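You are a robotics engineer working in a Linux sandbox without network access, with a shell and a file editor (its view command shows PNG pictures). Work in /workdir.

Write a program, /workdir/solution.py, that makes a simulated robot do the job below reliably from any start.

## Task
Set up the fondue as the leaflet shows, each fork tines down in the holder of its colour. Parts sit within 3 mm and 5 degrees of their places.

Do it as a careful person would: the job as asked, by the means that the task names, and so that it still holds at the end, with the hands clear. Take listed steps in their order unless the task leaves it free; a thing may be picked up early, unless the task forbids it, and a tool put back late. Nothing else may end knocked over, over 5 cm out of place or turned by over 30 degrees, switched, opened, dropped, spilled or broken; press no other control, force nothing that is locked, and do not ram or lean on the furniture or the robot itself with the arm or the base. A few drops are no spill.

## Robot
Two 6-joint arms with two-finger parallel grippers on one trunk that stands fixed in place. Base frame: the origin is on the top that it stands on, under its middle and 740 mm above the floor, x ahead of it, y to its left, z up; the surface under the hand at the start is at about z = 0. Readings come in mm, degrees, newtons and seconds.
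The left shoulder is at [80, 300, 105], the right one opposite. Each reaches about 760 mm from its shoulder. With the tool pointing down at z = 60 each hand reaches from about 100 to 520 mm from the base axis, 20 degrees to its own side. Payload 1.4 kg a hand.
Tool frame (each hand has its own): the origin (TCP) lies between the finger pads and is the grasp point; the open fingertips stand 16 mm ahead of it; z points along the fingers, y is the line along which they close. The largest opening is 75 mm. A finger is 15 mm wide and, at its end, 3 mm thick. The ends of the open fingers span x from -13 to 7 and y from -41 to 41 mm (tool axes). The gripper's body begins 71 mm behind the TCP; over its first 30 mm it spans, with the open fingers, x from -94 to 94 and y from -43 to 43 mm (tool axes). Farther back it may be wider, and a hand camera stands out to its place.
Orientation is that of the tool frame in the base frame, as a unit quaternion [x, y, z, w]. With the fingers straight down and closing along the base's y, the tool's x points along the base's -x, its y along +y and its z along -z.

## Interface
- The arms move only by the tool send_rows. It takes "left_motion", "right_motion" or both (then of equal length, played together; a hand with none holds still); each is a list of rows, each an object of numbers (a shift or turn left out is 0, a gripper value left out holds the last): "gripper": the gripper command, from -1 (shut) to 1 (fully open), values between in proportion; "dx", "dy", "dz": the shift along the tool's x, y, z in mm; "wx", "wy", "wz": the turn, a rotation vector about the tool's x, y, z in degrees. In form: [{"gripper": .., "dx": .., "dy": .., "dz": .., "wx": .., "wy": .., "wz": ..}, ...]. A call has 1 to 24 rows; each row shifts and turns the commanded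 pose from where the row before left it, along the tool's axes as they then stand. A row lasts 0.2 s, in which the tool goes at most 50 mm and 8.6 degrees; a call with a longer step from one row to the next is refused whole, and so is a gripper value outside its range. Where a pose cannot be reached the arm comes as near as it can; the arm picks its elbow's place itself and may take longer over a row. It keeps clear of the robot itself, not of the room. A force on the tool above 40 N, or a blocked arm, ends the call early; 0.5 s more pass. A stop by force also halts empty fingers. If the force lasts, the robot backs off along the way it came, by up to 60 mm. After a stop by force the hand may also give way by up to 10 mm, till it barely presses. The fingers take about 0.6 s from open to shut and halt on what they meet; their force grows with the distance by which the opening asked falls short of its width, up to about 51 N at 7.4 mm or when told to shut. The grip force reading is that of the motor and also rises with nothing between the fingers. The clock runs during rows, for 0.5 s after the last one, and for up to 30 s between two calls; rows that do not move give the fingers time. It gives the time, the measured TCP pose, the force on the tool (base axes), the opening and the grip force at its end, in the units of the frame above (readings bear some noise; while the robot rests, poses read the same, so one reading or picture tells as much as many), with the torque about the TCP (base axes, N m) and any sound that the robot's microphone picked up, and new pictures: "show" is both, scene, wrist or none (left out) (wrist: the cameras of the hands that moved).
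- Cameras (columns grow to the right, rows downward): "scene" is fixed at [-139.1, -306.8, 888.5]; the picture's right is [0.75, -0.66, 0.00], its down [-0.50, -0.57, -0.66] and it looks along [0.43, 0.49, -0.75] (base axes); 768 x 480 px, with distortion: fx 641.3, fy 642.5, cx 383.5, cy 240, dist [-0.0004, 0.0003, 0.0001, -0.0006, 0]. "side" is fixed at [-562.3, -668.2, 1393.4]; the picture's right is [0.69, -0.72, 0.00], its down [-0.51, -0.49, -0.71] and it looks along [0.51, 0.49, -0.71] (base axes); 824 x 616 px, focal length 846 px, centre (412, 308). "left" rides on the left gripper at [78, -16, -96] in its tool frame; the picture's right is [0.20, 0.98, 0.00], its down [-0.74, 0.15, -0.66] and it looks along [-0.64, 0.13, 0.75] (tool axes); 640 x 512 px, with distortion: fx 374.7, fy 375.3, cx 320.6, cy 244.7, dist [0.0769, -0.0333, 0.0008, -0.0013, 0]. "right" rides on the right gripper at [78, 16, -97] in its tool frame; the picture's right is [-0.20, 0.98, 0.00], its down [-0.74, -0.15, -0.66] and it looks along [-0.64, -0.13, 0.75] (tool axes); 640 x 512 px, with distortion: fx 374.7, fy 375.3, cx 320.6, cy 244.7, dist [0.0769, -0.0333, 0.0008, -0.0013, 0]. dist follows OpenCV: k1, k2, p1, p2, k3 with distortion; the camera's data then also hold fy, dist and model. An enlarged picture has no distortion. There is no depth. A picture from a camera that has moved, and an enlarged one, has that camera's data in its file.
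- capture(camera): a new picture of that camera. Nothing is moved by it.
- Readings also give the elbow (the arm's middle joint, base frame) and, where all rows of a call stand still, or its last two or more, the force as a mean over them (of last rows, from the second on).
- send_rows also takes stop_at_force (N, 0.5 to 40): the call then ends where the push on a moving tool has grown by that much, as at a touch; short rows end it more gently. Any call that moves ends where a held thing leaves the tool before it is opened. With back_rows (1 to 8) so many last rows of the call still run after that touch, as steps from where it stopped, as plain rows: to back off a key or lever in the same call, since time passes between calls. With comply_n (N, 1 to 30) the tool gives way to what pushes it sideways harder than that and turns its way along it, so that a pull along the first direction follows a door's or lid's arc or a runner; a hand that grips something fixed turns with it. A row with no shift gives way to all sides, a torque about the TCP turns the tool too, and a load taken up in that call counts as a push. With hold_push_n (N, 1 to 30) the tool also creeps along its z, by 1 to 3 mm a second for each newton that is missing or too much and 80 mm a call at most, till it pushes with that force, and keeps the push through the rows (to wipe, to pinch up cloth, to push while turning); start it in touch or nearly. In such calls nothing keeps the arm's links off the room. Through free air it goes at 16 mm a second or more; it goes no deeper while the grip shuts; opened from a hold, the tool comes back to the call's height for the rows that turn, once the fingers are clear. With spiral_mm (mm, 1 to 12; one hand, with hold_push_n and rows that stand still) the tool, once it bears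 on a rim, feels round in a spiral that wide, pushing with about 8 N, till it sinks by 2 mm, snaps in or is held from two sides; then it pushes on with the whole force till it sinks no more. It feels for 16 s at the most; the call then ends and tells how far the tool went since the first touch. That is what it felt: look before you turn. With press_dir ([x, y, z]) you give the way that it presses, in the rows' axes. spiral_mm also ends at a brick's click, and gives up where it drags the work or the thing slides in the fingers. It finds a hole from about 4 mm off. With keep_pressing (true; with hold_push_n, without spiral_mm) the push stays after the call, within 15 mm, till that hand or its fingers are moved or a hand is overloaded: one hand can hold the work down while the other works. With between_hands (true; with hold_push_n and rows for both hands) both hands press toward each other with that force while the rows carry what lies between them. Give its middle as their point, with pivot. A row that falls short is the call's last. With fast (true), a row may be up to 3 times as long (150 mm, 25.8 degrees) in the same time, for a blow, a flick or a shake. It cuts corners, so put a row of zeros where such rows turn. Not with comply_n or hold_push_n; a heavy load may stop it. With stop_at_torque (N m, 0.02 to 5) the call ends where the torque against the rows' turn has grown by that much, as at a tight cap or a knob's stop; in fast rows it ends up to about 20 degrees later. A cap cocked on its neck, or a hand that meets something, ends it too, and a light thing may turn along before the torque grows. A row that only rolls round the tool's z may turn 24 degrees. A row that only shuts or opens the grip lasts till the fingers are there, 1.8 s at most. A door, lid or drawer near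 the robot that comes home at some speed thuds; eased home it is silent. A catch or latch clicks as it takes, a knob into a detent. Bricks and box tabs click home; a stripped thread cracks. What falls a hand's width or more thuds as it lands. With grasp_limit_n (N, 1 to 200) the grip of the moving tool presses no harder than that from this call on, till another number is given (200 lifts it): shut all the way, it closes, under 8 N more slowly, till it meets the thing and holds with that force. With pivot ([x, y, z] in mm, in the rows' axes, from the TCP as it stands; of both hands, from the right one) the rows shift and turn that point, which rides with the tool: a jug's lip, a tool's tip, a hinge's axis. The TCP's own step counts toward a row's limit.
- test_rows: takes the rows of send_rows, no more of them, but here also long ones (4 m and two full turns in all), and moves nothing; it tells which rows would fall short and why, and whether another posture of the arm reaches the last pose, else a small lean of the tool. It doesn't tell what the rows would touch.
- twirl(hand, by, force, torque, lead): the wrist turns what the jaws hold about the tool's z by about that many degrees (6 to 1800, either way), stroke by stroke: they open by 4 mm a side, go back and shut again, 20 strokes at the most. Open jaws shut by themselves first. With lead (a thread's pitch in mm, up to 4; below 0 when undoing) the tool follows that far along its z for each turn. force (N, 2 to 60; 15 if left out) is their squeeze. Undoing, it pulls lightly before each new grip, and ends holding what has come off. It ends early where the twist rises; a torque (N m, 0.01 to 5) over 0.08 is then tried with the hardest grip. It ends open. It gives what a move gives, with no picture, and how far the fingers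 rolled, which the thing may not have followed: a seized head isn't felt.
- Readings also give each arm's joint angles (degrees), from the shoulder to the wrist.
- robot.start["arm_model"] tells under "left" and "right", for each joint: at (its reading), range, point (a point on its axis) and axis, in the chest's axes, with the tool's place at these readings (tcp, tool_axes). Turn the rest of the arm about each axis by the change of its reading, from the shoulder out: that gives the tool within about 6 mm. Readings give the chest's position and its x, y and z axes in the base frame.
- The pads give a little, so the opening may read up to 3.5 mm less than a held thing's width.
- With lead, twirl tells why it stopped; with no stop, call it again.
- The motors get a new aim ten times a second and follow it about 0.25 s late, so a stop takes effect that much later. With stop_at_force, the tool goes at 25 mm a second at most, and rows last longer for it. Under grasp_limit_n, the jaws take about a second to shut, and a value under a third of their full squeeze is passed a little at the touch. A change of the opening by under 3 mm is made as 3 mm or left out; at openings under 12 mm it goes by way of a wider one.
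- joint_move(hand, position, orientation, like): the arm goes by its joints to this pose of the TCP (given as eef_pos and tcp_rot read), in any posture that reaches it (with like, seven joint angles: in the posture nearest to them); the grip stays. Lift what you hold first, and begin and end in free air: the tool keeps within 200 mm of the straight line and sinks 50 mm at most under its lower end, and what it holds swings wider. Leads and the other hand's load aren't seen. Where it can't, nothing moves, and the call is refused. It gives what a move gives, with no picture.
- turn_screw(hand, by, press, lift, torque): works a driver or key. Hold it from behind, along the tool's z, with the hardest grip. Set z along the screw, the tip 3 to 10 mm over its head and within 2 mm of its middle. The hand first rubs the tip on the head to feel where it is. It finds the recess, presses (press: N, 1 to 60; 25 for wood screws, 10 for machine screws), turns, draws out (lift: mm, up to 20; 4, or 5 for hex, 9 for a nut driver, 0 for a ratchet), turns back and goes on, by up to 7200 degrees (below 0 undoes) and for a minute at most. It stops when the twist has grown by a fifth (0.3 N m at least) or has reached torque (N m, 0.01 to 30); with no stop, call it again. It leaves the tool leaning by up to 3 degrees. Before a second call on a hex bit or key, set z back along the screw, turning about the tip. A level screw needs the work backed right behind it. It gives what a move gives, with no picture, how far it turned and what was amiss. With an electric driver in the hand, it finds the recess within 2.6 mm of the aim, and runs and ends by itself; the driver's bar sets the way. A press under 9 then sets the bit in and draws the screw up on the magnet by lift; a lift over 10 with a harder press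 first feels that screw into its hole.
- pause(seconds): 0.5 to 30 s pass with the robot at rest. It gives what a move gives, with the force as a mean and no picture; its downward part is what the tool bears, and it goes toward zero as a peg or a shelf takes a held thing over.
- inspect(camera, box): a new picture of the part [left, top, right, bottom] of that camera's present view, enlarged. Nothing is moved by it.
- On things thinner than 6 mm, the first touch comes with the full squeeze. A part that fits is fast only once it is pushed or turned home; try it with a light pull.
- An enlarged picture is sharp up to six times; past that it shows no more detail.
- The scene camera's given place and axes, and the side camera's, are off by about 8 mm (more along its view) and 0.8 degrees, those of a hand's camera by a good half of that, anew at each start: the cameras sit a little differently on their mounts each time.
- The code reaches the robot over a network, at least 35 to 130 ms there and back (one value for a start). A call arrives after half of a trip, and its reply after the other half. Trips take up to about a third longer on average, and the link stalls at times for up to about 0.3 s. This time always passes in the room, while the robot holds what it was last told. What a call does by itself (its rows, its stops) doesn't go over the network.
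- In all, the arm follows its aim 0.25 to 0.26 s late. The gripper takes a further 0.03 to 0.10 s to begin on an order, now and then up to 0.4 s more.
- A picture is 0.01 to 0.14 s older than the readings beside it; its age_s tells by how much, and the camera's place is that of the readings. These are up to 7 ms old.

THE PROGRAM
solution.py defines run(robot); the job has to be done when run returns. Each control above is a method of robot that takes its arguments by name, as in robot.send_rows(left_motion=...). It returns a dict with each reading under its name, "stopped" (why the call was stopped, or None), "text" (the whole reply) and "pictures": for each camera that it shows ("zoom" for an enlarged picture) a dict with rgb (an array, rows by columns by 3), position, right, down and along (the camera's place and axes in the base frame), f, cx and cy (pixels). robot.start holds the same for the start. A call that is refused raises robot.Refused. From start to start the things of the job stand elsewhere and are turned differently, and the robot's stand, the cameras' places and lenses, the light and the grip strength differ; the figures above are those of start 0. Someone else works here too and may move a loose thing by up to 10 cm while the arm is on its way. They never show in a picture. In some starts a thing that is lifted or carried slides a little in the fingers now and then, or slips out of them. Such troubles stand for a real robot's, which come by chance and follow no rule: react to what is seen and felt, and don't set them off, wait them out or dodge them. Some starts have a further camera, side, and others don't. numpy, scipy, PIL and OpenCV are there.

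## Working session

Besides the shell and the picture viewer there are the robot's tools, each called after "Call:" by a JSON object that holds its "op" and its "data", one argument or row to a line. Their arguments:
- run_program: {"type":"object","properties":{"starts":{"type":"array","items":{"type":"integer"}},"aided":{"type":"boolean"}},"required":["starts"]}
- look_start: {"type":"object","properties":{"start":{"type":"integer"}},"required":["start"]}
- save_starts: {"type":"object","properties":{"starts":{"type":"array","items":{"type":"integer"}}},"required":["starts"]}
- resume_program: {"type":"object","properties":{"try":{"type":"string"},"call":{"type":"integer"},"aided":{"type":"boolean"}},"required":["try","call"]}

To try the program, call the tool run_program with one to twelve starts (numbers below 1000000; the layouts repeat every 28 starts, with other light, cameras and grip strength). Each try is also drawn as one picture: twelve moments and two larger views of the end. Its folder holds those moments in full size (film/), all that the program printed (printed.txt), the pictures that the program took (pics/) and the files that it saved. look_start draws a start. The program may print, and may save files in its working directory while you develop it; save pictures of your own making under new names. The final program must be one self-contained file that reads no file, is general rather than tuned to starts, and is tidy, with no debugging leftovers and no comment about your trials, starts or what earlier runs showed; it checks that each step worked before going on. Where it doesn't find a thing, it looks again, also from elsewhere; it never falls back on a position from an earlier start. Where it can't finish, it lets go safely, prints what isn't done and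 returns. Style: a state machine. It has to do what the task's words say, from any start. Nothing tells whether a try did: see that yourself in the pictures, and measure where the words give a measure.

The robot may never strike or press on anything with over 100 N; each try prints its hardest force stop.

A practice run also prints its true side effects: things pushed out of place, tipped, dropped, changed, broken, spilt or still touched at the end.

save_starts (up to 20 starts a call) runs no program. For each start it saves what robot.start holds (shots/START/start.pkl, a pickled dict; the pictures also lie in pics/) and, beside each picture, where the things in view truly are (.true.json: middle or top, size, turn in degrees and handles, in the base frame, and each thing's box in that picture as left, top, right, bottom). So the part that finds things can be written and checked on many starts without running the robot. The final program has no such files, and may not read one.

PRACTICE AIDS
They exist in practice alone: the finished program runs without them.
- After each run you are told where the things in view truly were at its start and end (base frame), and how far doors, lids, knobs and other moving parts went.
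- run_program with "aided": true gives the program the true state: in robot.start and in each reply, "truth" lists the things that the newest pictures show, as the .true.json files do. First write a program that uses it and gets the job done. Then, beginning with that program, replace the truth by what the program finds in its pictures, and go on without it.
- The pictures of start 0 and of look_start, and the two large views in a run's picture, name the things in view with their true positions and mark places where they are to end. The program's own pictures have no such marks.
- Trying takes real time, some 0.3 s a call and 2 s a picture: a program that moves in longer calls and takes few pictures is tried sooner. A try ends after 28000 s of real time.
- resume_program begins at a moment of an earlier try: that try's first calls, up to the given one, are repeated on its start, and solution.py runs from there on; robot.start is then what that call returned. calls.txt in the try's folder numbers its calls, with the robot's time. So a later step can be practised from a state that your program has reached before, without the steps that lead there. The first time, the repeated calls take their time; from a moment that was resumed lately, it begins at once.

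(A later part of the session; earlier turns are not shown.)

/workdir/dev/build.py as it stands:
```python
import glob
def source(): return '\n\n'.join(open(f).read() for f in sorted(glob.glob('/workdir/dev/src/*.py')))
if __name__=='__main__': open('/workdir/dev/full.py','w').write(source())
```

```bash
cd /workdir; cat solution.py | head; ls; ls dev dev/src dev/old
```

```text
import sys
sys.path.insert(0,"/workdir/dev")
from fallen import run
dev
pics
runs
shots
solution.py
start0
view
dev:
__pycache__
b1.py
b2.py
b3.py
b438.py
build.py
col.pkl
cr.py
d1.py
d2.py
d3.py
d4.py
d5.py
dims.py
dims015
drops.py
e40.py
e41.py
e42.py
e43.py
e50.py
e51.py
ed.py
ex1.py
ex2.py
ex3.py
ex4.py
ex5.py
ex6.py
ex7.py
f1.py
fallen.py
fallen_117.pkl
ff.py
fin.py
fl.py
fp.py
fq.py
fr.py
fr2.py
fs.py
full.py
fv.py
fv2.py
fz.py
g1.py
g438.py
gr.py
hh.py
j1.py
j2.pkl
j2.py
j3.py
j4.py
j5.py
j6.py
j7.py
j8.py
k1.pkl
k1.py
k2.py
k3.py
k4.py
k430.py
k431.py
k432.py
k433.py
k434.py
kin.py
lg.py
m029.py
m031.py
m1.py
meas.py
mont.py
mot.py
moved.py
nc.py
nf.py
nr.py
old
ov.py
ovs.py
p1.py
pb.py
pl.py
q1.py
q10.py
q11.py
q12.py
q2.py
q3.py
q4.py
q5.py
q6.py
q7.py
q8.py
q9.py
r1.py
r2.py
r3.py
r3h.py
r4.py
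r5.py
raw.py
rep.py
rp.py
rp2.py
rp3.py
rq.py
rs.py
s1.pkl
s1.py
s2.py
s3.py
sat.py
sat2.py
sim.py
sim2.py
sim3.py
sim_after.txt
sim_before.txt
sl.py
snap
sp.py
src
sv.py
sv2.py
sv3.py
t1.py
t2.py
t3.py
t4.py
t5.py
t6.py
truth.py
tx.py
upto.py
vw.py
w1.py
wrap.py
y1.py
y2.py
z1.py

dev/old:
a_geom.py
b_shapes.py
c_fit.py
src_v1
src_v10
src_v11
src_v12
src_v13
src_v14
src_v15
src_v16
src_v2
src_v3
src_v4
src_v5
src_v6
src_v7
src_v8
src_v9
wrap_v4.py

dev/src:
a_geom.py
b_shapes.py
c_belief.py
d_see.py
e_find.py
f_arm.py
g_things.py
h_room.py
i_watch.py
j_plan.py
k_job.py
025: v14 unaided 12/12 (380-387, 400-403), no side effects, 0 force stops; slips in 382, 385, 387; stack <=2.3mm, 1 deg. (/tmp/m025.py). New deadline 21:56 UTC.
026: v14 unaided 404-407 + 390-395, 397, 399
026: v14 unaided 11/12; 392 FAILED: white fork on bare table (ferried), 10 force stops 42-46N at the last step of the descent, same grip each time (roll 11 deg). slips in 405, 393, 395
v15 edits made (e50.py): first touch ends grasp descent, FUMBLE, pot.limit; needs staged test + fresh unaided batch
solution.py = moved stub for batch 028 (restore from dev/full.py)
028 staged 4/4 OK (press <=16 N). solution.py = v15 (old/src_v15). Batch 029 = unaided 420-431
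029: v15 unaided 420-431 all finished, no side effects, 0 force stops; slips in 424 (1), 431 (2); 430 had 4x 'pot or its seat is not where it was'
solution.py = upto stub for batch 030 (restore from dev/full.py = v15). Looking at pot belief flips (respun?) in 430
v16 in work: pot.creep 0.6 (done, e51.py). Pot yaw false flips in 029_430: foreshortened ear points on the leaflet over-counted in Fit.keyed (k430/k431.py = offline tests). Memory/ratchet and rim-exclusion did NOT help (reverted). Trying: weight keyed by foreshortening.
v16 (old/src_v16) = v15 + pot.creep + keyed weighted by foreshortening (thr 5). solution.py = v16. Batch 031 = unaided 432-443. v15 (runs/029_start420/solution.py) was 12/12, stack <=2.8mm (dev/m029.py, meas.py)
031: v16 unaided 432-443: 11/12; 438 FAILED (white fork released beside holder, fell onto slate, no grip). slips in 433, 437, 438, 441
```

```bash
cd /workdir; cp runs/031_start432/solution.py solution.py; wc -l solution.py; cd dev; python build.py; wc -l full.py; awk 'length>140' full.py | head; diff ../solution.py full.py
```

```text
2108 solution.py
2132 full.py
857c857
<         self.drawn_foot = at(60, 300 * self.side, 104.8)
---
>         self.drawn_foot, self.parked = at(60, 300 * self.side, 104.8), np.array([10 * self.side, -25, 85, 75, 0, 0])
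1176a1177
>         self.caution = 1.0                    # the share of their berths that hands keep from finished work
1248c1249
<                 room = np.c_[room, (np.min(distances, 0) - self.padding(spine)).min(1) - Fork.BERTH]
---
>                 room = np.c_[room, (np.min(distances, 0) - self.padding(spine)).min(1) - Fork.BERTH * self.caution]
1319,1327c1320,1329
<         goal = np.array([10 * arm.side, -25, 85, 75, 0, 0])
<         if np.abs(arm.aimed() - goal).max() > 5:
<             self.go(arm, goal)
< 
<     def outlooks(self, arm, aims, distances, slant):
<         """Joint angles and poses at random from which a hand's camera looks at these aims, leaning by up to slant."""
<         count, random = len(aims), self.random
<         cameras = (pose(p=aims) @ rz(random.uniform(0, 360, count)) @ ry(180 - random.uniform(0, slant, count))
<                    @ up(-random.uniform(*distances, count)) @ rz(random.uniform(0, 360, count)) @ rx(-random.uniform(8, 24, count)))
---
>         if np.abs(arm.aimed() - arm.parked).max() > 5:
>             self.go(arm, arm.parked)
> 
>     def outlooks(self, arm, aims, distances, slant, aside=0):
>         """Joint angles and poses at random from which a hand's camera sees these aims, leaning by up to slant and turned aside."""
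>         def random(low, high):
>             return self.random.uniform(low, high, len(aims))
> 
>         cameras = (pose(p=aims) @ rz(random(0, 360)) @ ry(180 - random(0, slant)) @ up(-random(*distances))
>                    @ rz(random(0, 360)) @ rx(-random(8, 24)) @ ry(random(-aside, aside)))
1361a1364
>     DRAG = np.array([20, 20, 0, 0, 0, 6])       # how far the slate is sought first, where it has gone with all that is on it
1401a1405,1409
>         laid = [thing for thing in things if self.slate in (thing, thing.parent)]
>         if not self.slate.missing and sum(seen[thing] is False for thing in laid) > 1 + 2 * sum(bool(seen[thing]) for thing in laid):
>             self.slate.missing = True
>             self.belief.loosen(self.slate.slots, self.DRAG)
>             seen |= {thing: self.follow(view, table, thing) for thing in laid}
1456c1464
<         fits = []
---
>         riders, fits = [other for other in self.standing() if other.parent is thing], []
1460,1461c1468,1469
<                 probe = Frame(T, shape=thing.shape)
<                 return Fit(view, probe, others, self.belief.doubt(probe, view) + np.diag(np.square(doubt)), (4, 4, 6, 4, 4, 6))
---
>                 probe, screens = Frame(T, shape=thing.shape), others + [Frame(T @ rider.T, shape=rider.shape) for rider in riders]
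>                 return Fit(view, probe, screens, self.belief.doubt(probe, view) + np.diag(np.square(doubt)), (4, 4, 6, 4, 4, 6))
1472c1480
<                 self.belief.loosen(thing.slots, doubt, 0)
---
>                 self.belief.loosen(thing.slots, thing.FALLEN if thing.fallen else doubt, 0)
1550c1558
<         ends = [np.diag([1, 1, 0.6]) @ lever(UP * height)[:3] for height in (0, thing.shape.high[2])]
---
>         ends = [np.diag([1, 1, 0.6]) @ lever(thing.world[:3, 2] * height)[:3] for height in (0, thing.shape.high[2])]
1570,1576c1578,1585
<         q, cameras = self.outlooks(arm, np.tile(self.surroundings(thing).mean(0), (5000, 1)), (200, 600), 78)
<         eyes, blockers, options = cameras[:, :3, 3], self.other(arm).parts(), [(np.inf, None)]
<         repeats = sum(np.exp(-(norm(eyes - eye) / 100) ** 2) for eye in eyes_tried)
<         costs = self.effort(arm, q) + norm(eyes - thing.world[:3, 3]) / 2000 + repeats
<         for batch in np.array_split(np.arange(len(q)), len(q) // 40 + 1) if len(q) else ():
<             options += [(max(self.vagueness_after(arm, cameras[i], thing, blockers), 0.6 * thing.sure) * (1 + costs[i]), q[i])
<                         for i in batch[self.roomy(arm, q[batch])]]
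---
>         aims, blockers, options = np.tile(self.surroundings(thing).mean(0), (1500, 1)), self.other(arm).parts(), [(np.inf, None)]
>         for _ in range(50):
>             q, cameras = self.outlooks(arm, aims, (200, 600), 78, 24)
>             eyes = cameras[:, :3, 3]
>             repeats = sum(np.exp(-(norm(eyes - eye) / 100) ** 2) for eye in eyes_tried)
>             costs = self.effort(arm, q) + norm(eyes - thing.world[:3, 3]) / 2000 + repeats
>             for i in np.flatnonzero(self.roomy(arm, q)) if len(q) else ():
>                 options.append((max(self.vagueness_after(arm, cameras[i], thing, blockers), 0.6 * thing.sure) * (1 + costs[i]), q[i]))
1643a1653,1656
>     def bystander(self, arm):
>         """The other arm's parts, as they stand while this one works."""
>         return self.other(arm).parts(self.other(arm).parked, 10)
> 
1645c1658
<         obstacles = [*self.fixed(thing), Frame(T, shape=thing.shape)]
---
>         obstacles = [*self.fixed(thing), *self.bystander(arm), Frame(T, shape=thing.shape)]
1652c1665
<         return self.awkwardness(arm, np.array([held, left, up(depth + HOVER) @ held]), gap, self.fixed(thing))
---
>         return self.awkwardness(arm, np.array([held, left, up(depth + HOVER) @ held]), gap, self.fixed(thing) + self.bystander(arm))
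1655c1668,1671
<         return self.put_costs(arm, thing, self.seat(thing) @ rz(np.arange(0, 360, thing.period)), grips, thing.depth)
---
>         """The same for each of a thing's poses in its seat. An arm that swings far across keeps the other from watching."""
>         goals = self.seat(thing) @ rz(np.arange(0, 360, thing.period))
>         across = -arm.side * arm.angles(goals[:, None] @ grip_ends(grips)[0])[..., 0]
>         return self.put_costs(arm, thing, goals, grips, thing.depth) + 3 * (across - 58).clip(0)
1674c1690
<             thing.missing = thing.parent is None
---
>             thing.missing, self.caution = thing.parent is None, max(self.caution - 0.2, 0.4)
1759a1776
>     BLIND = 2.5                                         # mm; with more doubt than this, nothing is lowered into its seat
1847a1865,1866
>             if watchers and self.vagueness(thing) > self.BLIND:
>                 raise Setback(f"the {thing.name} can't be watched going in")
1967c1986,1988
<             arm.swing([arm.aimed() - (0, 30, 0, 0, 0, 0)], 0.8)
---
>             lifted = arm.aimed()
>             lifted[1] = min(lifted[1], -5)
>             arm.swing([lifted], 0.8)
1987c2008
<             part.berth = self.BERTH * (due in forks)
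---
>             part.berth = self.BERTH * self.caution * (due in forks)
2007a2029,2030
>         if thing.fallen:
>             self.study(thing, self.arms, 1.5)
2016a2040
>             self.caution = 1.0
```

```bash
cd /workdir/dev/src; cat i_watch.py
```

```text
# ---------------------------------------------------------------- keeping the belief up to date with the hands' cameras

class Watch(Room):
    EXPECTED, SOUGHT = 0.62, 0.75               # the share of its edges that a thing has to show, where it is expected and elsewhere
    ABSENT = 0.5                                # the share below which it is not there
    NUDGE = np.array([2.5, 2.5, 1, 1, 1, 2])    # how far a thing may have been pushed and still be followed
    DRAG = np.array([20, 20, 0, 0, 0, 6])       # how far the slate is sought first, where it has gone with all that is on it

    def __init__(self, robot):
        super().__init__(robot)
        self.holder_votes = np.zeros((len(HOLDERS), len(COLOURS)))

    def surroundings(self, thing):
        """Points on a thing, and where they would be with it in its seat if that is near."""
        foot, points = thing.world[:3, 3], carry(thing.world, thing.shape.surface)
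        way = carry(thing.support.world, thing.offset) - foot if thing.offset else np.zeros(3)
        return np.vstack([points, points + way]) if norm(way) < 100 else points

    def view(self, arm, blockers, focus=None):
        """A new picture from a hand's camera, enlarged round a thing if one is given."""
        arm.calm()
        blockers = [part for each in blockers for part in each.parts()]
        part = View(arm.lens, arm.camera, blockers).narrow(self.surroundings(focus)) if focus else None
        return View(arm.picture(part), arm.camera, blockers)

    def sight_fingers(self, arm):
        """Finds how the hand's camera sits against its fingers."""
        for gap in (FULL_GAP, 40, 10):
            arm.rest(3, gap)
            view = self.view(arm, [])
            tips = Frame(parent=arm.tool, shape=fingers(arm.gap))
            fit = Fit(view, tips, [], self.belief.doubt(tips, view), starts=60)
            if fit.share < self.SOUGHT:
                return False
            self.belief.learn(fit)
        return True

    def look(self, arm, focus=None):
        """Takes in a new picture from a hand's camera; tells of each thing that it should show whether it does."""
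        view = self.view(arm, self.arms, focus)
        table = self.table_colour(view)
        things = sorted(self.standing(), key=lambda thing: -len(Trace(view, thing, self.standing()).points))
        present = [thing for thing in things if not thing.missing]
        seen = {thing: self.follow(view, table, thing) for thing in things}
        if lost := [thing for thing in present if thing.missing]:
            arm.distrust(min(0.15 * len(lost) ** 2, 1))
            seen |= {thing: self.follow(view, table, thing) for thing in lost}
        laid = [thing for thing in things if self.slate in (thing, thing.parent)]
        if not self.slate.missing and sum(seen[thing] is False for thing in laid) > 1 + 2 * sum(bool(seen[thing]) for thing in laid):
            self.slate.missing = True
            self.belief.loosen(self.slate.slots, self.DRAG)
            seen |= {thing: self.follow(view, table, thing) for thing in laid}
        if not focus:
            seen |= {thing: True for thing in self.things if thing.missing and self.find(view, table, thing)}
            arm.dazzled = view.dazzled
        if not (focus or view.dazzled):
            if seen.get(self.slate):
                self.read_holders(view, table)
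                for thing in self.standing([self.slate]):
                    thing.missing |= thing.parent is None and self.inside_slate(thing)
            self.note_bare_table(view)
        return collections.defaultdict(lambda: None, seen)

    def follow(self, view, table, thing):
        """Fits a thing where it is expected, or notes that it is missing there; gives None if the view leaves that open."""
        others, prior = self.standing([thing]), self.belief.doubt(thing, view)
        fit = Fit(view, thing, others, prior)
        loose, vague = thing.parent is None, np.trace(prior[:3, :3]) > 8 ** 2
        if ROUND < thing.period < 360 and fit.count >= 100 and fit.keyed <= 0 and not thing.placed:
            fit = self.respun(view, thing, fit)
        if fit.count >= 50 and fit.share < self.SOUGHT and not vague:
            nudged = Fit(view, thing, others, prior + np.diag(self.NUDGE ** 2))
            if nudged.share > max(self.SOUGHT, fit.share + 0.15):
                fit = nudged
                self.belief.loosen(thing.slots, self.NUDGE)
        if vague:
            seen = fit.count >= 35 and fit.share > self.SOUGHT and (isinstance(thing.parent, Tool) or looks_right(view, table, fit))
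        else:
            seen = fit.count >= 20 and fit.share > self.EXPECTED
        if seen:
            self.belief.learn(fit)
            thing.missing = False
            return True
        absent = fit.share < self.ABSENT or vague and loose and not view.dazzled
        if absent and loose and not thing.missing and fit.count >= 30 and view.shows(thing, others) > 0.7:
            thing.missing = True
        return False if absent and fit.count >= 40 else None

    def respun(self, view, thing, fit):
        """This fit, or a new one once the thing is believed turned about its own axis, if the edges that tell its turn ask for that."""
        prior = self.belief.doubt(thing, view) + np.diag([0, 0, 0, 0, 0, (ROUND / 2) ** 2])
        spun = [Frame(thing.world @ rz(spin), shape=thing.shape) for spin in range(0, thing.period, ROUND)]
        rival = max((Fit(view, each, fit.others, prior) for each in spun), key=lambda each: each.keyed)
        if rival.share < self.SOUGHT or rival.keyed < 5:
            return fit
        axis = np.r_[0, 0, 0, thing.T[:3, 2]] * ROUND / 2
        thing.T, rival.thing = thing.T @ inv(thing.world) @ rival.thing.T, thing
        self.belief.loosen(thing.slots, np.outer(axis, axis))
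        return rival

    def inside_slate(self, thing):
        return not self.slate.missing and self.nearest(carry(thing.world, thing.shape.surface), [self.slate]).min() < -3

    def find(self, view, table, thing):
        """Searches a whole view for a thing."""
        others = [other for other in self.standing([thing]) if other.parent is not thing and not other.missing]
        riders, fits = [other for other in self.standing() if other.parent is thing], []
        falls = [(up(level) @ thing.on_table, thing.FALLEN) for level in (0, SLATE_TOP + 3) if thing.fallen]
        for lying, doubt in [(lying, thing.FOUND) for lying in thing.lying] + falls:
            def fitted(T):
                probe, screens = Frame(T, shape=thing.shape), others + [Frame(T @ rider.T, shape=rider.shape) for rider in riders]
                return Fit(view, probe, screens, self.belief.doubt(probe, view) + np.diag(np.square(doubt)), (4, 4, 6, 4, 4, 6))

            for T in likely_poses(view, table, thing, lying, others):
                fits.append(fitted(T))
                if fits[-1].share > 0.5 and ROUND < thing.period < 180:
                    fits += [fitted(T @ rz(spin)) for spin in range(ROUND, thing.period, ROUND)]
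            fits = [fit for fit in fits if fit.proven > self.SOUGHT and (fit.count > 150 or view.shows(fit.placed, others) > 0.8)
                    and looks_right(view, table, fit) and thing.suits_ground(view, table, fit) and not self.inside_slate(fit.placed)]
            if fits:
                fit = max(fits, key=lambda each: each.gain)
                thing.T, thing.known, thing.missing, fit.thing = fit.thing.T, True, False, thing
                self.belief.loosen(thing.slots, thing.FALLEN if thing.fallen else doubt, 0)
                self.belief.learn(fit)
                return True
        return False

    def read_holders(self, view, table):
        for votes, (x, y) in zip(self.holder_votes, HOLDERS):
            values = view.colours(carry(self.slate.world, circle(8, HOLDER_TOP + 0.5) + (x, y, 0)), self.standing())
            votes += [has_colour(values, table, colour).sum() for colour in COLOURS]
        order = max(itertools.permutations(range(len(HOLDERS))), key=lambda each: self.holder_votes[each, range(len(COLOURS))].sum())
        if (self.holder_votes[order, range(len(COLOURS))] > 0.6 * self.holder_votes.sum(1)[list(order)] + 4).sum() >= len(COLOURS) - 1:
            for fork, holder in zip(self.forks, order):
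                fork.offset = (*HOLDERS[holder], HOLDER_FLOOR)

    def table_colour(self, view, sure=False):
        """The table's colour in a view: where it is known to be bare, else beside the things, else (unless sure) anywhere."""
        beside = ndimage.binary_dilation(self.under.reshape(TABLE_SIZE), iterations=2).ravel() & ~self.under
        for spots in (self.bare, beside) if sure else (self.bare, beside, TABLE[:, 0] < 560):
            values = view.colours(TABLE[spots], self.standing())
            if len(values) >= 20:
                return np.median(values[values.sum(1) >= np.percentile(values.sum(1), 20)], 0)
        return None if sure else np.median(view.levels[3], (0, 1))

    def note_bare_table(self, view):
        self.claim([thing for thing in self.standing() if thing.parent is None])
        table = self.table_colour(view, True)
        shown = np.all([view.sees(TABLE + step, self.standing()) for step in circle(16, 0, 4)], 0)
        shown &= unit(view.world[:3, 3] - TABLE)[:, 2] > 0.6
        if shown.any() and table is not None:
            values = view.sample(view.project(TABLE[shown, None] + np.column_stack(grid(*[np.arange(-10, 11, 2.5)] * 2, [0])))[0], 1)
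            bare = ~shown
            bare[shown] = (np.ptp(values.mean(2), axis=1) < 0.08 * table.mean()) & has_colour(values, table, "table").all(1)
            bare = ndimage.binary_opening(bare.reshape(TABLE_SIZE), np.ones((3, 3))).ravel()
            self.bare_votes = np.clip(self.bare_votes + shown * np.where(bare, 1, -0.6), -3, 3)
            self.claim([])

    def look_from(self, arm, q, focus=None):
        self.go(arm, q)
        if not arm.held and arm.gap > 15:
            arm.rest(3, 10)
        return self.look(arm, focus)

    def explore(self, wanted, most):
        """Looks at the table from one place after another, as long as wanted(spots) gives weights for spots on it."""
        spots = TABLE[(TABLE % (2 * TABLE_STEP) == 0).all(1)]
        fresh, eyes_tried = np.exp(-(norm((spots - (400, 180, 0)) / (290, 480, 1)) ** 4)), []

        def liking(eyes):
            return np.prod([1 - 0.7 * np.exp(-(norm(eyes - eye) / 120) ** 2) for eye in eyes_tried], 0)

        while len(eyes_tried) < most and (weights := fresh * wanted(spots)).any():
            (q, _), arm = max(((self.vantage(arm, spots, weights, liking), arm) for arm in self.arms), key=lambda each: each[0][1])
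            if q is None:
                break
            self.park(self.other(arm))
            self.look_from(arm, q)
            eyes_tried.append(arm.camera.world[:3, 3])
            fresh[framed(arm.camera.world, spots, 600)] *= 0.2

    def look_for(self, things):
        """Looks for those of these things that are missing, first near where they were; tells whether all are found."""
        def wanted(spots):
            return sum(0.1 + 10 * np.exp(-(norm(spots - carry(thing.world, thing.shape.middle)) / 130) ** 2) if thing.known else 1
                       for thing in things if thing.missing)

        self.explore(wanted, 14)
        return not any(thing.missing for thing in things)

    def look_for_room(self):
        """Looks at the unmapped ground that both arms reach."""
        def wanted(spots):
            return (KDTree(TABLE[self.bare | self.under]).query(spots)[0] > 0) * np.exp(-(norm(spots - (330, 0, 0)) / 250) ** 2)

        self.explore(wanted, 3)

    @staticmethod
    def spread(thing, doubt):
        """By how many mm a thing's foot or top may be off, mainly sideways or by its turn, given the doubt about its pose."""
        ends = [np.diag([1, 1, 0.6]) @ lever(thing.world[:3, 2] * height)[:3] for height in (0, thing.shape.high[2])]
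        ends += [np.diag([0, 0, 0, 0, 0, 0.6])] * (min(thing.period, thing.support.period) > ROUND)
        return np.sqrt(max(np.linalg.eigvalsh(end @ doubt @ end.T).max() for end in ends))

    def vagueness(self, thing):
        return self.spread(thing, self.belief.doubt(thing, thing.support))

    def vagueness_after(self, arm, camera, thing, blockers):
        """The vagueness that an enlarged picture from this pose of a hand's camera would leave."""
        view = View(arm.lens, Frame(camera), blockers + [Frame(camera @ inv(arm.camera.T), shape=fingers(10))])
        view.narrow(self.surroundings(thing))
        own, base = np.zeros((6, 6)), np.diag([0.3, 0.3, 0.3, 10, 10, 10])
        for each in {thing, thing.support, self.slate}:
            trace, shift = Trace(view, each, self.standing()), lever(each.world[:3, 3] - thing.world[:3, 3])
            (own if each is thing else base)[:] += (len(trace.points) > 30) * shift.T @ trace.promise() @ shift
        firmness = np.linalg.inv(self.belief.doubt(thing, thing.support) + 1e-6 * np.eye(6))
        return self.spread(thing, np.linalg.inv(firmness + own - own @ np.linalg.solve(own + base, own)))

    def best_outlook(self, arm, thing, eyes_tried):
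        """The cost and the joint angles of the most telling look at a thing against its support."""
        aims, blockers, options = np.tile(self.surroundings(thing).mean(0), (1500, 1)), self.other(arm).parts(), [(np.inf, None)]
        for _ in range(50):
            q, cameras = self.outlooks(arm, aims, (200, 600), 78, 24)
            eyes = cameras[:, :3, 3]
            repeats = sum(np.exp(-(norm(eyes - eye) / 100) ** 2) for eye in eyes_tried)
            costs = self.effort(arm, q) + norm(eyes - thing.world[:3, 3]) / 2000 + repeats
            for i in np.flatnonzero(self.roomy(arm, q)) if len(q) else ():
                options.append((max(self.vagueness_after(arm, cameras[i], thing, blockers), 0.6 * thing.sure) * (1 + costs[i]), q[i]))
            if len(options) > 60:
                break
        return min(options, key=lambda option: option[0])

    def study(self, thing, arms, sure):
        """Looks at a thing from the most telling places till its pose is that sure; gives the arm that saw it last, if any."""
        witness, eyes_tried = None, []
        while arms and len(eyes_tried) < 3 and self.vagueness(thing) > sure:
            (_, q), arm = min(((self.best_outlook(arm, thing, eyes_tried), arm) for arm in arms), key=lambda each: each[0][0])
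            if q is None:
                break
            seen = self.look_from(arm, q, thing)[thing]
            if seen is False:
                self.belief.loosen(thing.slots, self.NUDGE)
            witness = arm if seen else None
            eyes_tried.append(arm.camera.world[:3, 3])
        return witness
```

```bash
cd /workdir/dev/src; cat k_job.py
```

```text
# ---------------------------------------------------------------- taking hold of things and putting them down

class Hands(Planner):
    TOUCH = 24                                          # N; more than the joints' friction shows
    GROUNDED = 9                                        # N; an upward push which shows that a fingertip stands on something
    BLIND = 2.5                                         # mm; with more doubt than this, nothing is lowered into its seat
    CLOSING = np.array([1.5, 1.5, 1.5, 2, 2, 2])        # how far a thing moves as fingers shut or open on it
    TUMBLE = np.array([9, 9, 6, 6, 6, 6])               # how far it may end from below where it fell onto its seat
    SLIDING = np.array([1.2, 0.1, 1.2, 0.3, 2, 0.7])    # how far it may creep in them, in the tool's axes

    def doubt_grip(self, arm, sigmas):
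        reach = lever(arm.held.T[:3, 3] - (0, 0, 10))
        self.belief.loosen(arm.held.slots, reach @ np.diag(sigmas ** 2.0) @ reach.T)

    @staticmethod
    def gripping(arm):
        return max(arm.grip.width - 7, 0.8) < arm.gap < arm.grip.width + 4

    def mislay(self, thing):
        """Notes that a thing may have fallen anywhere."""
        self.belief.hand_over(thing, None)
        thing.fall()

    def lose(self, arm):
        """Notes that what an arm held has fallen, perhaps onto its seat."""
        thing, arm.held = arm.held, None
        arm.bear(None)
        if thing.offset and norm(thing.world[:2, 3] - self.seat(thing)[:2, 3]) < 35:
            self.belief.hand_over(thing, self.slate)
            thing.T = at(*thing.T[:2, 3], thing.place[2]) @ rz(bearing(thing.T[:3, 0]))
            self.belief.loosen(thing.slots, self.TUMBLE)
        else:
            self.mislay(thing)
            thing.T = at(*carry(thing.world, thing.shape.middle)[:2], 0) @ thing.on_table

    def check_held(self, arm, sliding=1.0, witness=None):
        """Looks how a thing sits in the hand."""
        thing = arm.held
        for sigmas in (sliding * self.SLIDING, 4 * self.CLOSING):
            if not self.gripping(arm):
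                raise Setback(f"the {thing.name} has slipped from the hand")
            self.doubt_grip(arm, sigmas)
            seen = {witness and self.look(witness, thing)[thing], self.look(arm)[thing]}
            if False not in seen:
                return
        if True not in seen:
            raise Setback(f"the {thing.name} is not in the hand as it should be")

    def grasp(self, arm, thing, grip):
        """Brings the open fingers round a thing and shuts them; gives False if it turns out to lie elsewhere."""
        def aim(distance):
            return thing.world @ withdrawn(grip, distance)

        arm.rest(3, grip.opening)
        planned, seen = aim(0), []
        self.go(arm, arm.angles(aim(grip.depth + HOVER)))
        for distance, within in ((grip.depth + 5, 1.5), (3, 1.2), (0, 0.9)):
            seen.append(self.look(arm)[thing])
            if distance and (False in seen or True not in seen):
                thing.missing = thing.parent is None
                raise Setback(f"the {thing.name} is not where it was")
            if apart(planned, aim(0), 30) > 15:
                return False
            if distance or arm.push < self.GROUNDED:
                arm.settle(aim(distance), np.array([0, 0, 12]), within, most_push=self.GROUNDED, stop_at_force=self.TOUCH)
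        if apart(arm.tool.world, aim(0), 0) > 9:
            raise Setback(f"the fingers don't get round the {thing.name}")
        arm.rest(4, 0)
        arm.grip = grip
        if not self.gripping(arm):
            arm.rest(3, grip.opening)
            self.belief.loosen(thing.slots, 3 * self.CLOSING)
            raise Setback(f"the fingers missed the {thing.name}")
        arm.held = thing
        self.belief.hand_over(thing, arm.tool)
        self.doubt_grip(arm, self.CLOSING)
        return True

    def withdraw(self, arm, thing, grip, gap):
        """Opens the fingers to a gap and draws them off a thing."""
        arm.rest(4, gap)
        arm.held = None
        arm.rebase()
        arm.draw_off(thing.world[:3, :3] @ grip.out * (grip.depth + HOVER))

    def line_up(self, arm, goal, depth, sure):
        """Glides a held thing down to just over its seat, which keeps the joints' friction steady; gives the arm that watches."""
        thing, watchers = arm.held, [self.other(arm)] * (sure < np.inf)
        witness = self.study(thing, watchers, sure)
        for within in (1.3, 1.6, 1.9, 2.2, 2.6):
            for height in (15, 11, 7):
                arm.bring(up(depth + height) @ goal())
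            self.check_held(arm, 0.25, witness)
            witness = self.study(thing, watchers, 1.6 * sure) or witness
            if watchers and self.vagueness(thing) > self.BLIND:
                raise Setback(f"the {thing.name} can't be watched going in")
            error = arm.bring(up(depth + 3) @ goal())
            if norm(error[:2]) < within + 2 * (not watchers) and norm(error[3:]) < within:
                break
            arm.slide(up(depth + HOVER) @ goal() @ inv(thing.T))
        else:
            raise Setback(f"the {thing.name} can't be lined up")
        return witness

    def lower(self, arm, goal, depth, resting):
        """Lowers a held thing into its seat in short steps, as long as it follows; near the end it takes its resting pose."""
        thing, height, step = arm.held, depth + 3, 5
        while height > 0:
            height, step = max(height - step, 0), 9 if 18 < height < depth - 10 else 5
            error = arm.bring(up(height) @ goal() @ (resting if height < 20 else np.eye(4)), 0.4, stop_at_force=self.TOUCH)
            entered = height - error[2] < depth - 8
            if -error[2] > (13 if entered else 7) or norm(error[:2]) > 6:
                raise Setback(f"the {thing.name} does not go down")
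        if error[2] > -3 or entered:
            arm.settle(goal() @ resting @ inv(thing.T), thing.T[:3, 3], 0.9, 3, stop_at_force=self.TOUCH)

    def release(self, arm, goal, parent):
        """Gives a thing's weight over to what it stands on and opens the fingers."""
        thing = arm.held
        grip, resting = self.present_grip(arm), up(np.clip(goal[2, 3] - thing.world[2, 3], -2, 0) - 1) @ arm.tool.world
        self.belief.hand_over(thing, parent)
        self.belief.loosen(thing.slots, self.CLOSING)
        arm.bear(None)
        arm.slide(resting, pace=4)
        self.withdraw(arm, thing, grip, min(grip.width + 12, FULL_GAP))

    def put(self, arm, goal, depth=0, parent=None):
        """Brings what an arm holds into the pose that goal() gives, and leaves it there; gives the arm that watched."""
        thing, planned, allowance = arm.held, goal() @ inv(arm.held.T), np.zeros(3)
        resting, sure, near = (thing.resting, thing.sure, thing.near) if parent else (np.eye(4), np.inf, np.inf)

        def aim():
            if parent and parent.missing or apart(planned, goal() @ inv(thing.T), 30) > 22:
                raise Setback(f"the {thing.name} or its seat is not where it was")
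            return at(*allowance) @ goal()

        self.go(arm, arm.angles(up(depth + HOVER) @ planned))
        self.check_held(arm)
        for attempt in itertools.count():
            witness = self.line_up(arm, aim, depth, sure)
            self.lower(arm, aim, depth, resting)
            self.check_held(arm, 0.5, witness)
            miss = change(thing.world @ up(depth), goal() @ resting @ up(depth))
            if miss[2] < -max(3.5 if parent else 6, depth / 6) or parent and norm(miss[:2]) > 4:
                raise Setback(f"the {thing.name} is not in its seat")
            if norm(miss[:2]) < near + 0.25 * attempt:
                self.release(arm, goal(), parent)
                return witness
            allowance[:2] += 0.5 * miss[:2]
            arm.slide(up(depth + HOVER) @ aim() @ inv(thing.T))

    def put_away(self, arm, passing_on):
        """Sets what an arm holds down on a free spot, or else where it came from; tells whether there was such a spot."""
        thing = arm.held
        if thing in self.forks:
            thing.face(-UP)
        spot = self.best_spot(arm, thing, self.present_grip(arm), passing_on)
        self.park(self.other(arm))
        self.put(arm, lambda: thing.origin if spot is None else spot, thing.depth * (spot is None))
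        if self.look(arm)[thing] and thing in self.stack and spot is not None:
            self.belief.level(thing, None, 0)
        return spot is not None

    def misfit(self, thing):
        """How far a thing is from sitting in its place, as a share of what is allowed."""
        off = norm(np.array([self.seat(thing)[:3, 3], carry(self.slate.world, thing.place)]) - thing.world[:3, 3]).max()
        lean = angle_between(thing.world[:3, 2], self.slate.world[:3, 2])
        spin = abs(wrap(bearing((inv(self.slate.world) @ thing.world)[:3, 0]), thing.period)) if thing.period > ROUND else 0
        return max(off / 3, lean / 5, spin / 5)

    def sight(self, thing, haste):
        """Makes sure of a thing's pose on the slate."""
        self.study(thing, self.arms, haste * thing.sure)
        if self.vagueness(thing) > 3:
            self.mislay(thing)
            raise Setback(f"the {thing.name} is not to be seen in its place")

    def verify(self, thing, allowed):
        """Checks how a thing sits; the more setbacks it has had, the more is allowed."""
        if self.misfit(thing) > allowed - 0.25:
            self.study(thing, self.arms, thing.sure)
        thing.placed = self.misfit(thing) < min(allowed + 0.1 * self.setbacks[thing], thing.limit)
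        if not thing.placed:
            raise Setback(f"the {thing.name} does not sit right")


# ---------------------------------------------------------------- the job, as a state machine

class Job(Hands):
    """Each state is a method that gives the next one."""

    MOST_SETBACKS = 10                          # with any one thing
    BERTH = 7                                   # mm that hands keep from the finished stack
    SHOVE = np.array([1, 1, 0, 0, 0, 1])        # how far the pot may be pushed as it is covered

    def __init__(self, robot):
        super().__init__(robot)
        self.troubles = Setback, Stopped, robot.Refused, np.linalg.LinAlgError
        self.setbacks = collections.Counter()
        self.pot, *self.covers = self.stack[3:]
        self.due = self.thing = self.arm = self.spin = None
        self.awake = self.regrip = False

    def run(self):
        state = self.wake
        while state:
            try:
                state = state()
            except self.troubles as trouble:
                print(f"Setback in {state.__name__}: {trouble}")
                self.setbacks[self.thing] += 1
                state = self.recover if self.setbacks[self.thing] < self.MOST_SETBACKS else self.give_up

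    def wake(self):
        for arm in self.arms:
            lifted = arm.aimed()
            lifted[1] = min(lifted[1], -5)
            arm.swing([lifted], 0.8)
        for arm in self.arms:
            self.park(arm)
            for turn_aside in (-25, 25, 0):
                if self.sight_fingers(arm):
                    break
                self.go(arm, arm.aimed() + (0, 0, 0, 0, turn_aside, 0))
        self.awake = True
        return self.survey

    def survey(self):
        self.look_for(self.things)
        return self.choose

    def choose(self):
        forks = sorted(self.forks, key=lambda fork: (not isinstance(fork.parent, Tool), self.setbacks[fork] // 3))
        self.due = due = next((thing for thing in (*self.stack, *forks) if not thing.placed), None)
        if due is None:
            return self.review
        for part in self.stack:
            part.berth = self.BERTH * self.caution * (due in forks)
        in_the_way = [thing for thing in self.stack[self.stack.index(due):] if thing.parent is self.slate] if due in self.stack else []
        self.arm = arm = next((arm for arm in self.arms if arm.held), None)
        self.thing = thing = arm.held if arm else [due, *in_the_way][-1]
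        if not self.look_for([self.slate, thing]):
            raise Setback(f"the {thing.name if thing.missing else 'slate'} can't be found")
        if thing.offset is None:
            self.slate.missing = True
            raise Setback("the holders' colours are not clear")
        if arm is None:
            hopeful = thing.parent is self.slate and (self.vagueness(thing) > 3 or thing is due and self.misfit(thing) < thing.allowed)
            return self.check if hopeful else self.pick
        self.spin = self.best_seating(arm, 2 * self.setbacks[thing]) if thing is due and not self.regrip else None
        if self.spin is not None:
            return self.place
        if arm.grip.kind == "offer" and self.best_taking(self.other(arm), thing)[0] < np.inf:
            return self.hand_over
        return self.set_down

    def pick(self):
        thing = self.thing
        if thing.fallen:
            self.study(thing, self.arms, 1.5)
        thing.origin, thing.placed, self.regrip, seated = thing.world, False, False, thing.parent is self.slate
        arm, grip = self.best_pick(thing, thing is self.due, 3 * self.setbacks[thing])
        self.park(self.other(arm))
        thing.tried.append(thing.world @ grip.pose)
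        if self.grasp(arm, thing, grip):
            thing.tried.clear()
            arm.bear(thing)
            arm.draw_off(UP * (HOVER + 15 + thing.depth * seated))
            self.check_held(arm)
            self.caution = 1.0
        return self.choose

    def hand_over(self):
        giver, taker, fork = self.arm, self.other(self.arm), self.thing
        q, grip = self.best_meeting(giver, self.best_taking(taker, fork)[1])
        self.regrip = False
        self.park(taker)
        self.go(giver, q)
        self.check_held(giver)
        if self.grasp(taker, fork, grip):
            giver.bear(None)
            taker.bear(fork)
            self.withdraw(giver, fork, giver.grip, giver.grip.opening)
            self.check_held(taker, 1, giver)
            self.park(giver)
        return self.choose

    def set_down(self):
        self.thing.ferried += 1
        if not self.put_away(self.arm, True):
            raise Setback(f"no free spot for the {self.thing.name}")
        return self.choose

    def place(self):
        arm, thing = self.arm, self.thing
        self.park(self.other(arm))
        short = at(*polar(thing.creep, bearing(arm.foot.world[:3, 3] - self.seat(thing)[:3, 3])))
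        witness = self.put(arm, lambda: short @ self.target(thing) @ self.spin, thing.depth, self.slate)
        if thing in self.covers:
            self.belief.loosen(self.pot.slots, self.SHOVE)
        if witness:
            self.look(witness, thing)
        self.look(arm)
        return self.check

    def check(self):
        self.sight(self.thing, 1.3)
        if self.thing in self.covers:
            self.sight(self.pot, 1.6)
            self.verify(self.pot, self.pot.allowed + 0.15)
        self.verify(self.thing, self.thing.allowed)
        return self.choose

    def review(self):
        outer = [*self.stack[2:], *self.forks]
        for thing in outer:
            self.belief.loosen(thing.slots, self.CLOSING)
        for self.thing in reversed(outer):
            self.sight(self.thing, 2)
        for self.thing in outer:
            self.verify(self.thing, min(self.thing.allowed + 0.25, 1))
        return self.finish

    def recover(self):
        if not self.awake:
            return self.wake
        for arm in self.arms:
            arm.rest(2)
            if arm.held and arm.gap < max(arm.grip.width - 10, 0.8):
                self.lose(arm)
            if arm.held:
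                self.belief.hand_over(arm.held, arm.tool)
                arm.bear(arm.held)
                self.regrip = arm.grip.kind != "take" and self.setbacks[arm.held] % 4 == 3
            if self.room_to_move(arm, arm.aimed()[None])[0][0] < 10:
                rise = arm.held.depth + HOVER if arm.held else 40
                arm.swing([self.raised(arm, arm.aimed(), arm.tool.T[2, 3] + rise * share) for share in (0.3, 0.6, 1)], 0.3)
        return self.choose

    def finish(self):
        for arm in self.arms:
            self.park(arm)
        print("The fondue is set up.")

    def give_up(self):
        print("Not done:", ", ".join(thing.name for thing in (*self.stack, *self.forks) if not thing.placed))
        for arm in self.arms:
            with contextlib.suppress(*self.troubles):
                if arm.held:
                    self.put_away(arm, False)
            with contextlib.suppress(*self.troubles):
                if arm.held:
                    arm.slide(up(-carry(arm.held.world, arm.held.shape.surface)[:, 2].min()) @ arm.tool.world, stop_at_force=8)
            with contextlib.suppress(*self.troubles):
                if arm.held:
                    self.belief.hand_over(arm.held, None)
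                    self.withdraw(arm, arm.held, arm.grip, arm.grip.opening)
                self.park(arm)


def run(robot):
    Job(robot).run()
```

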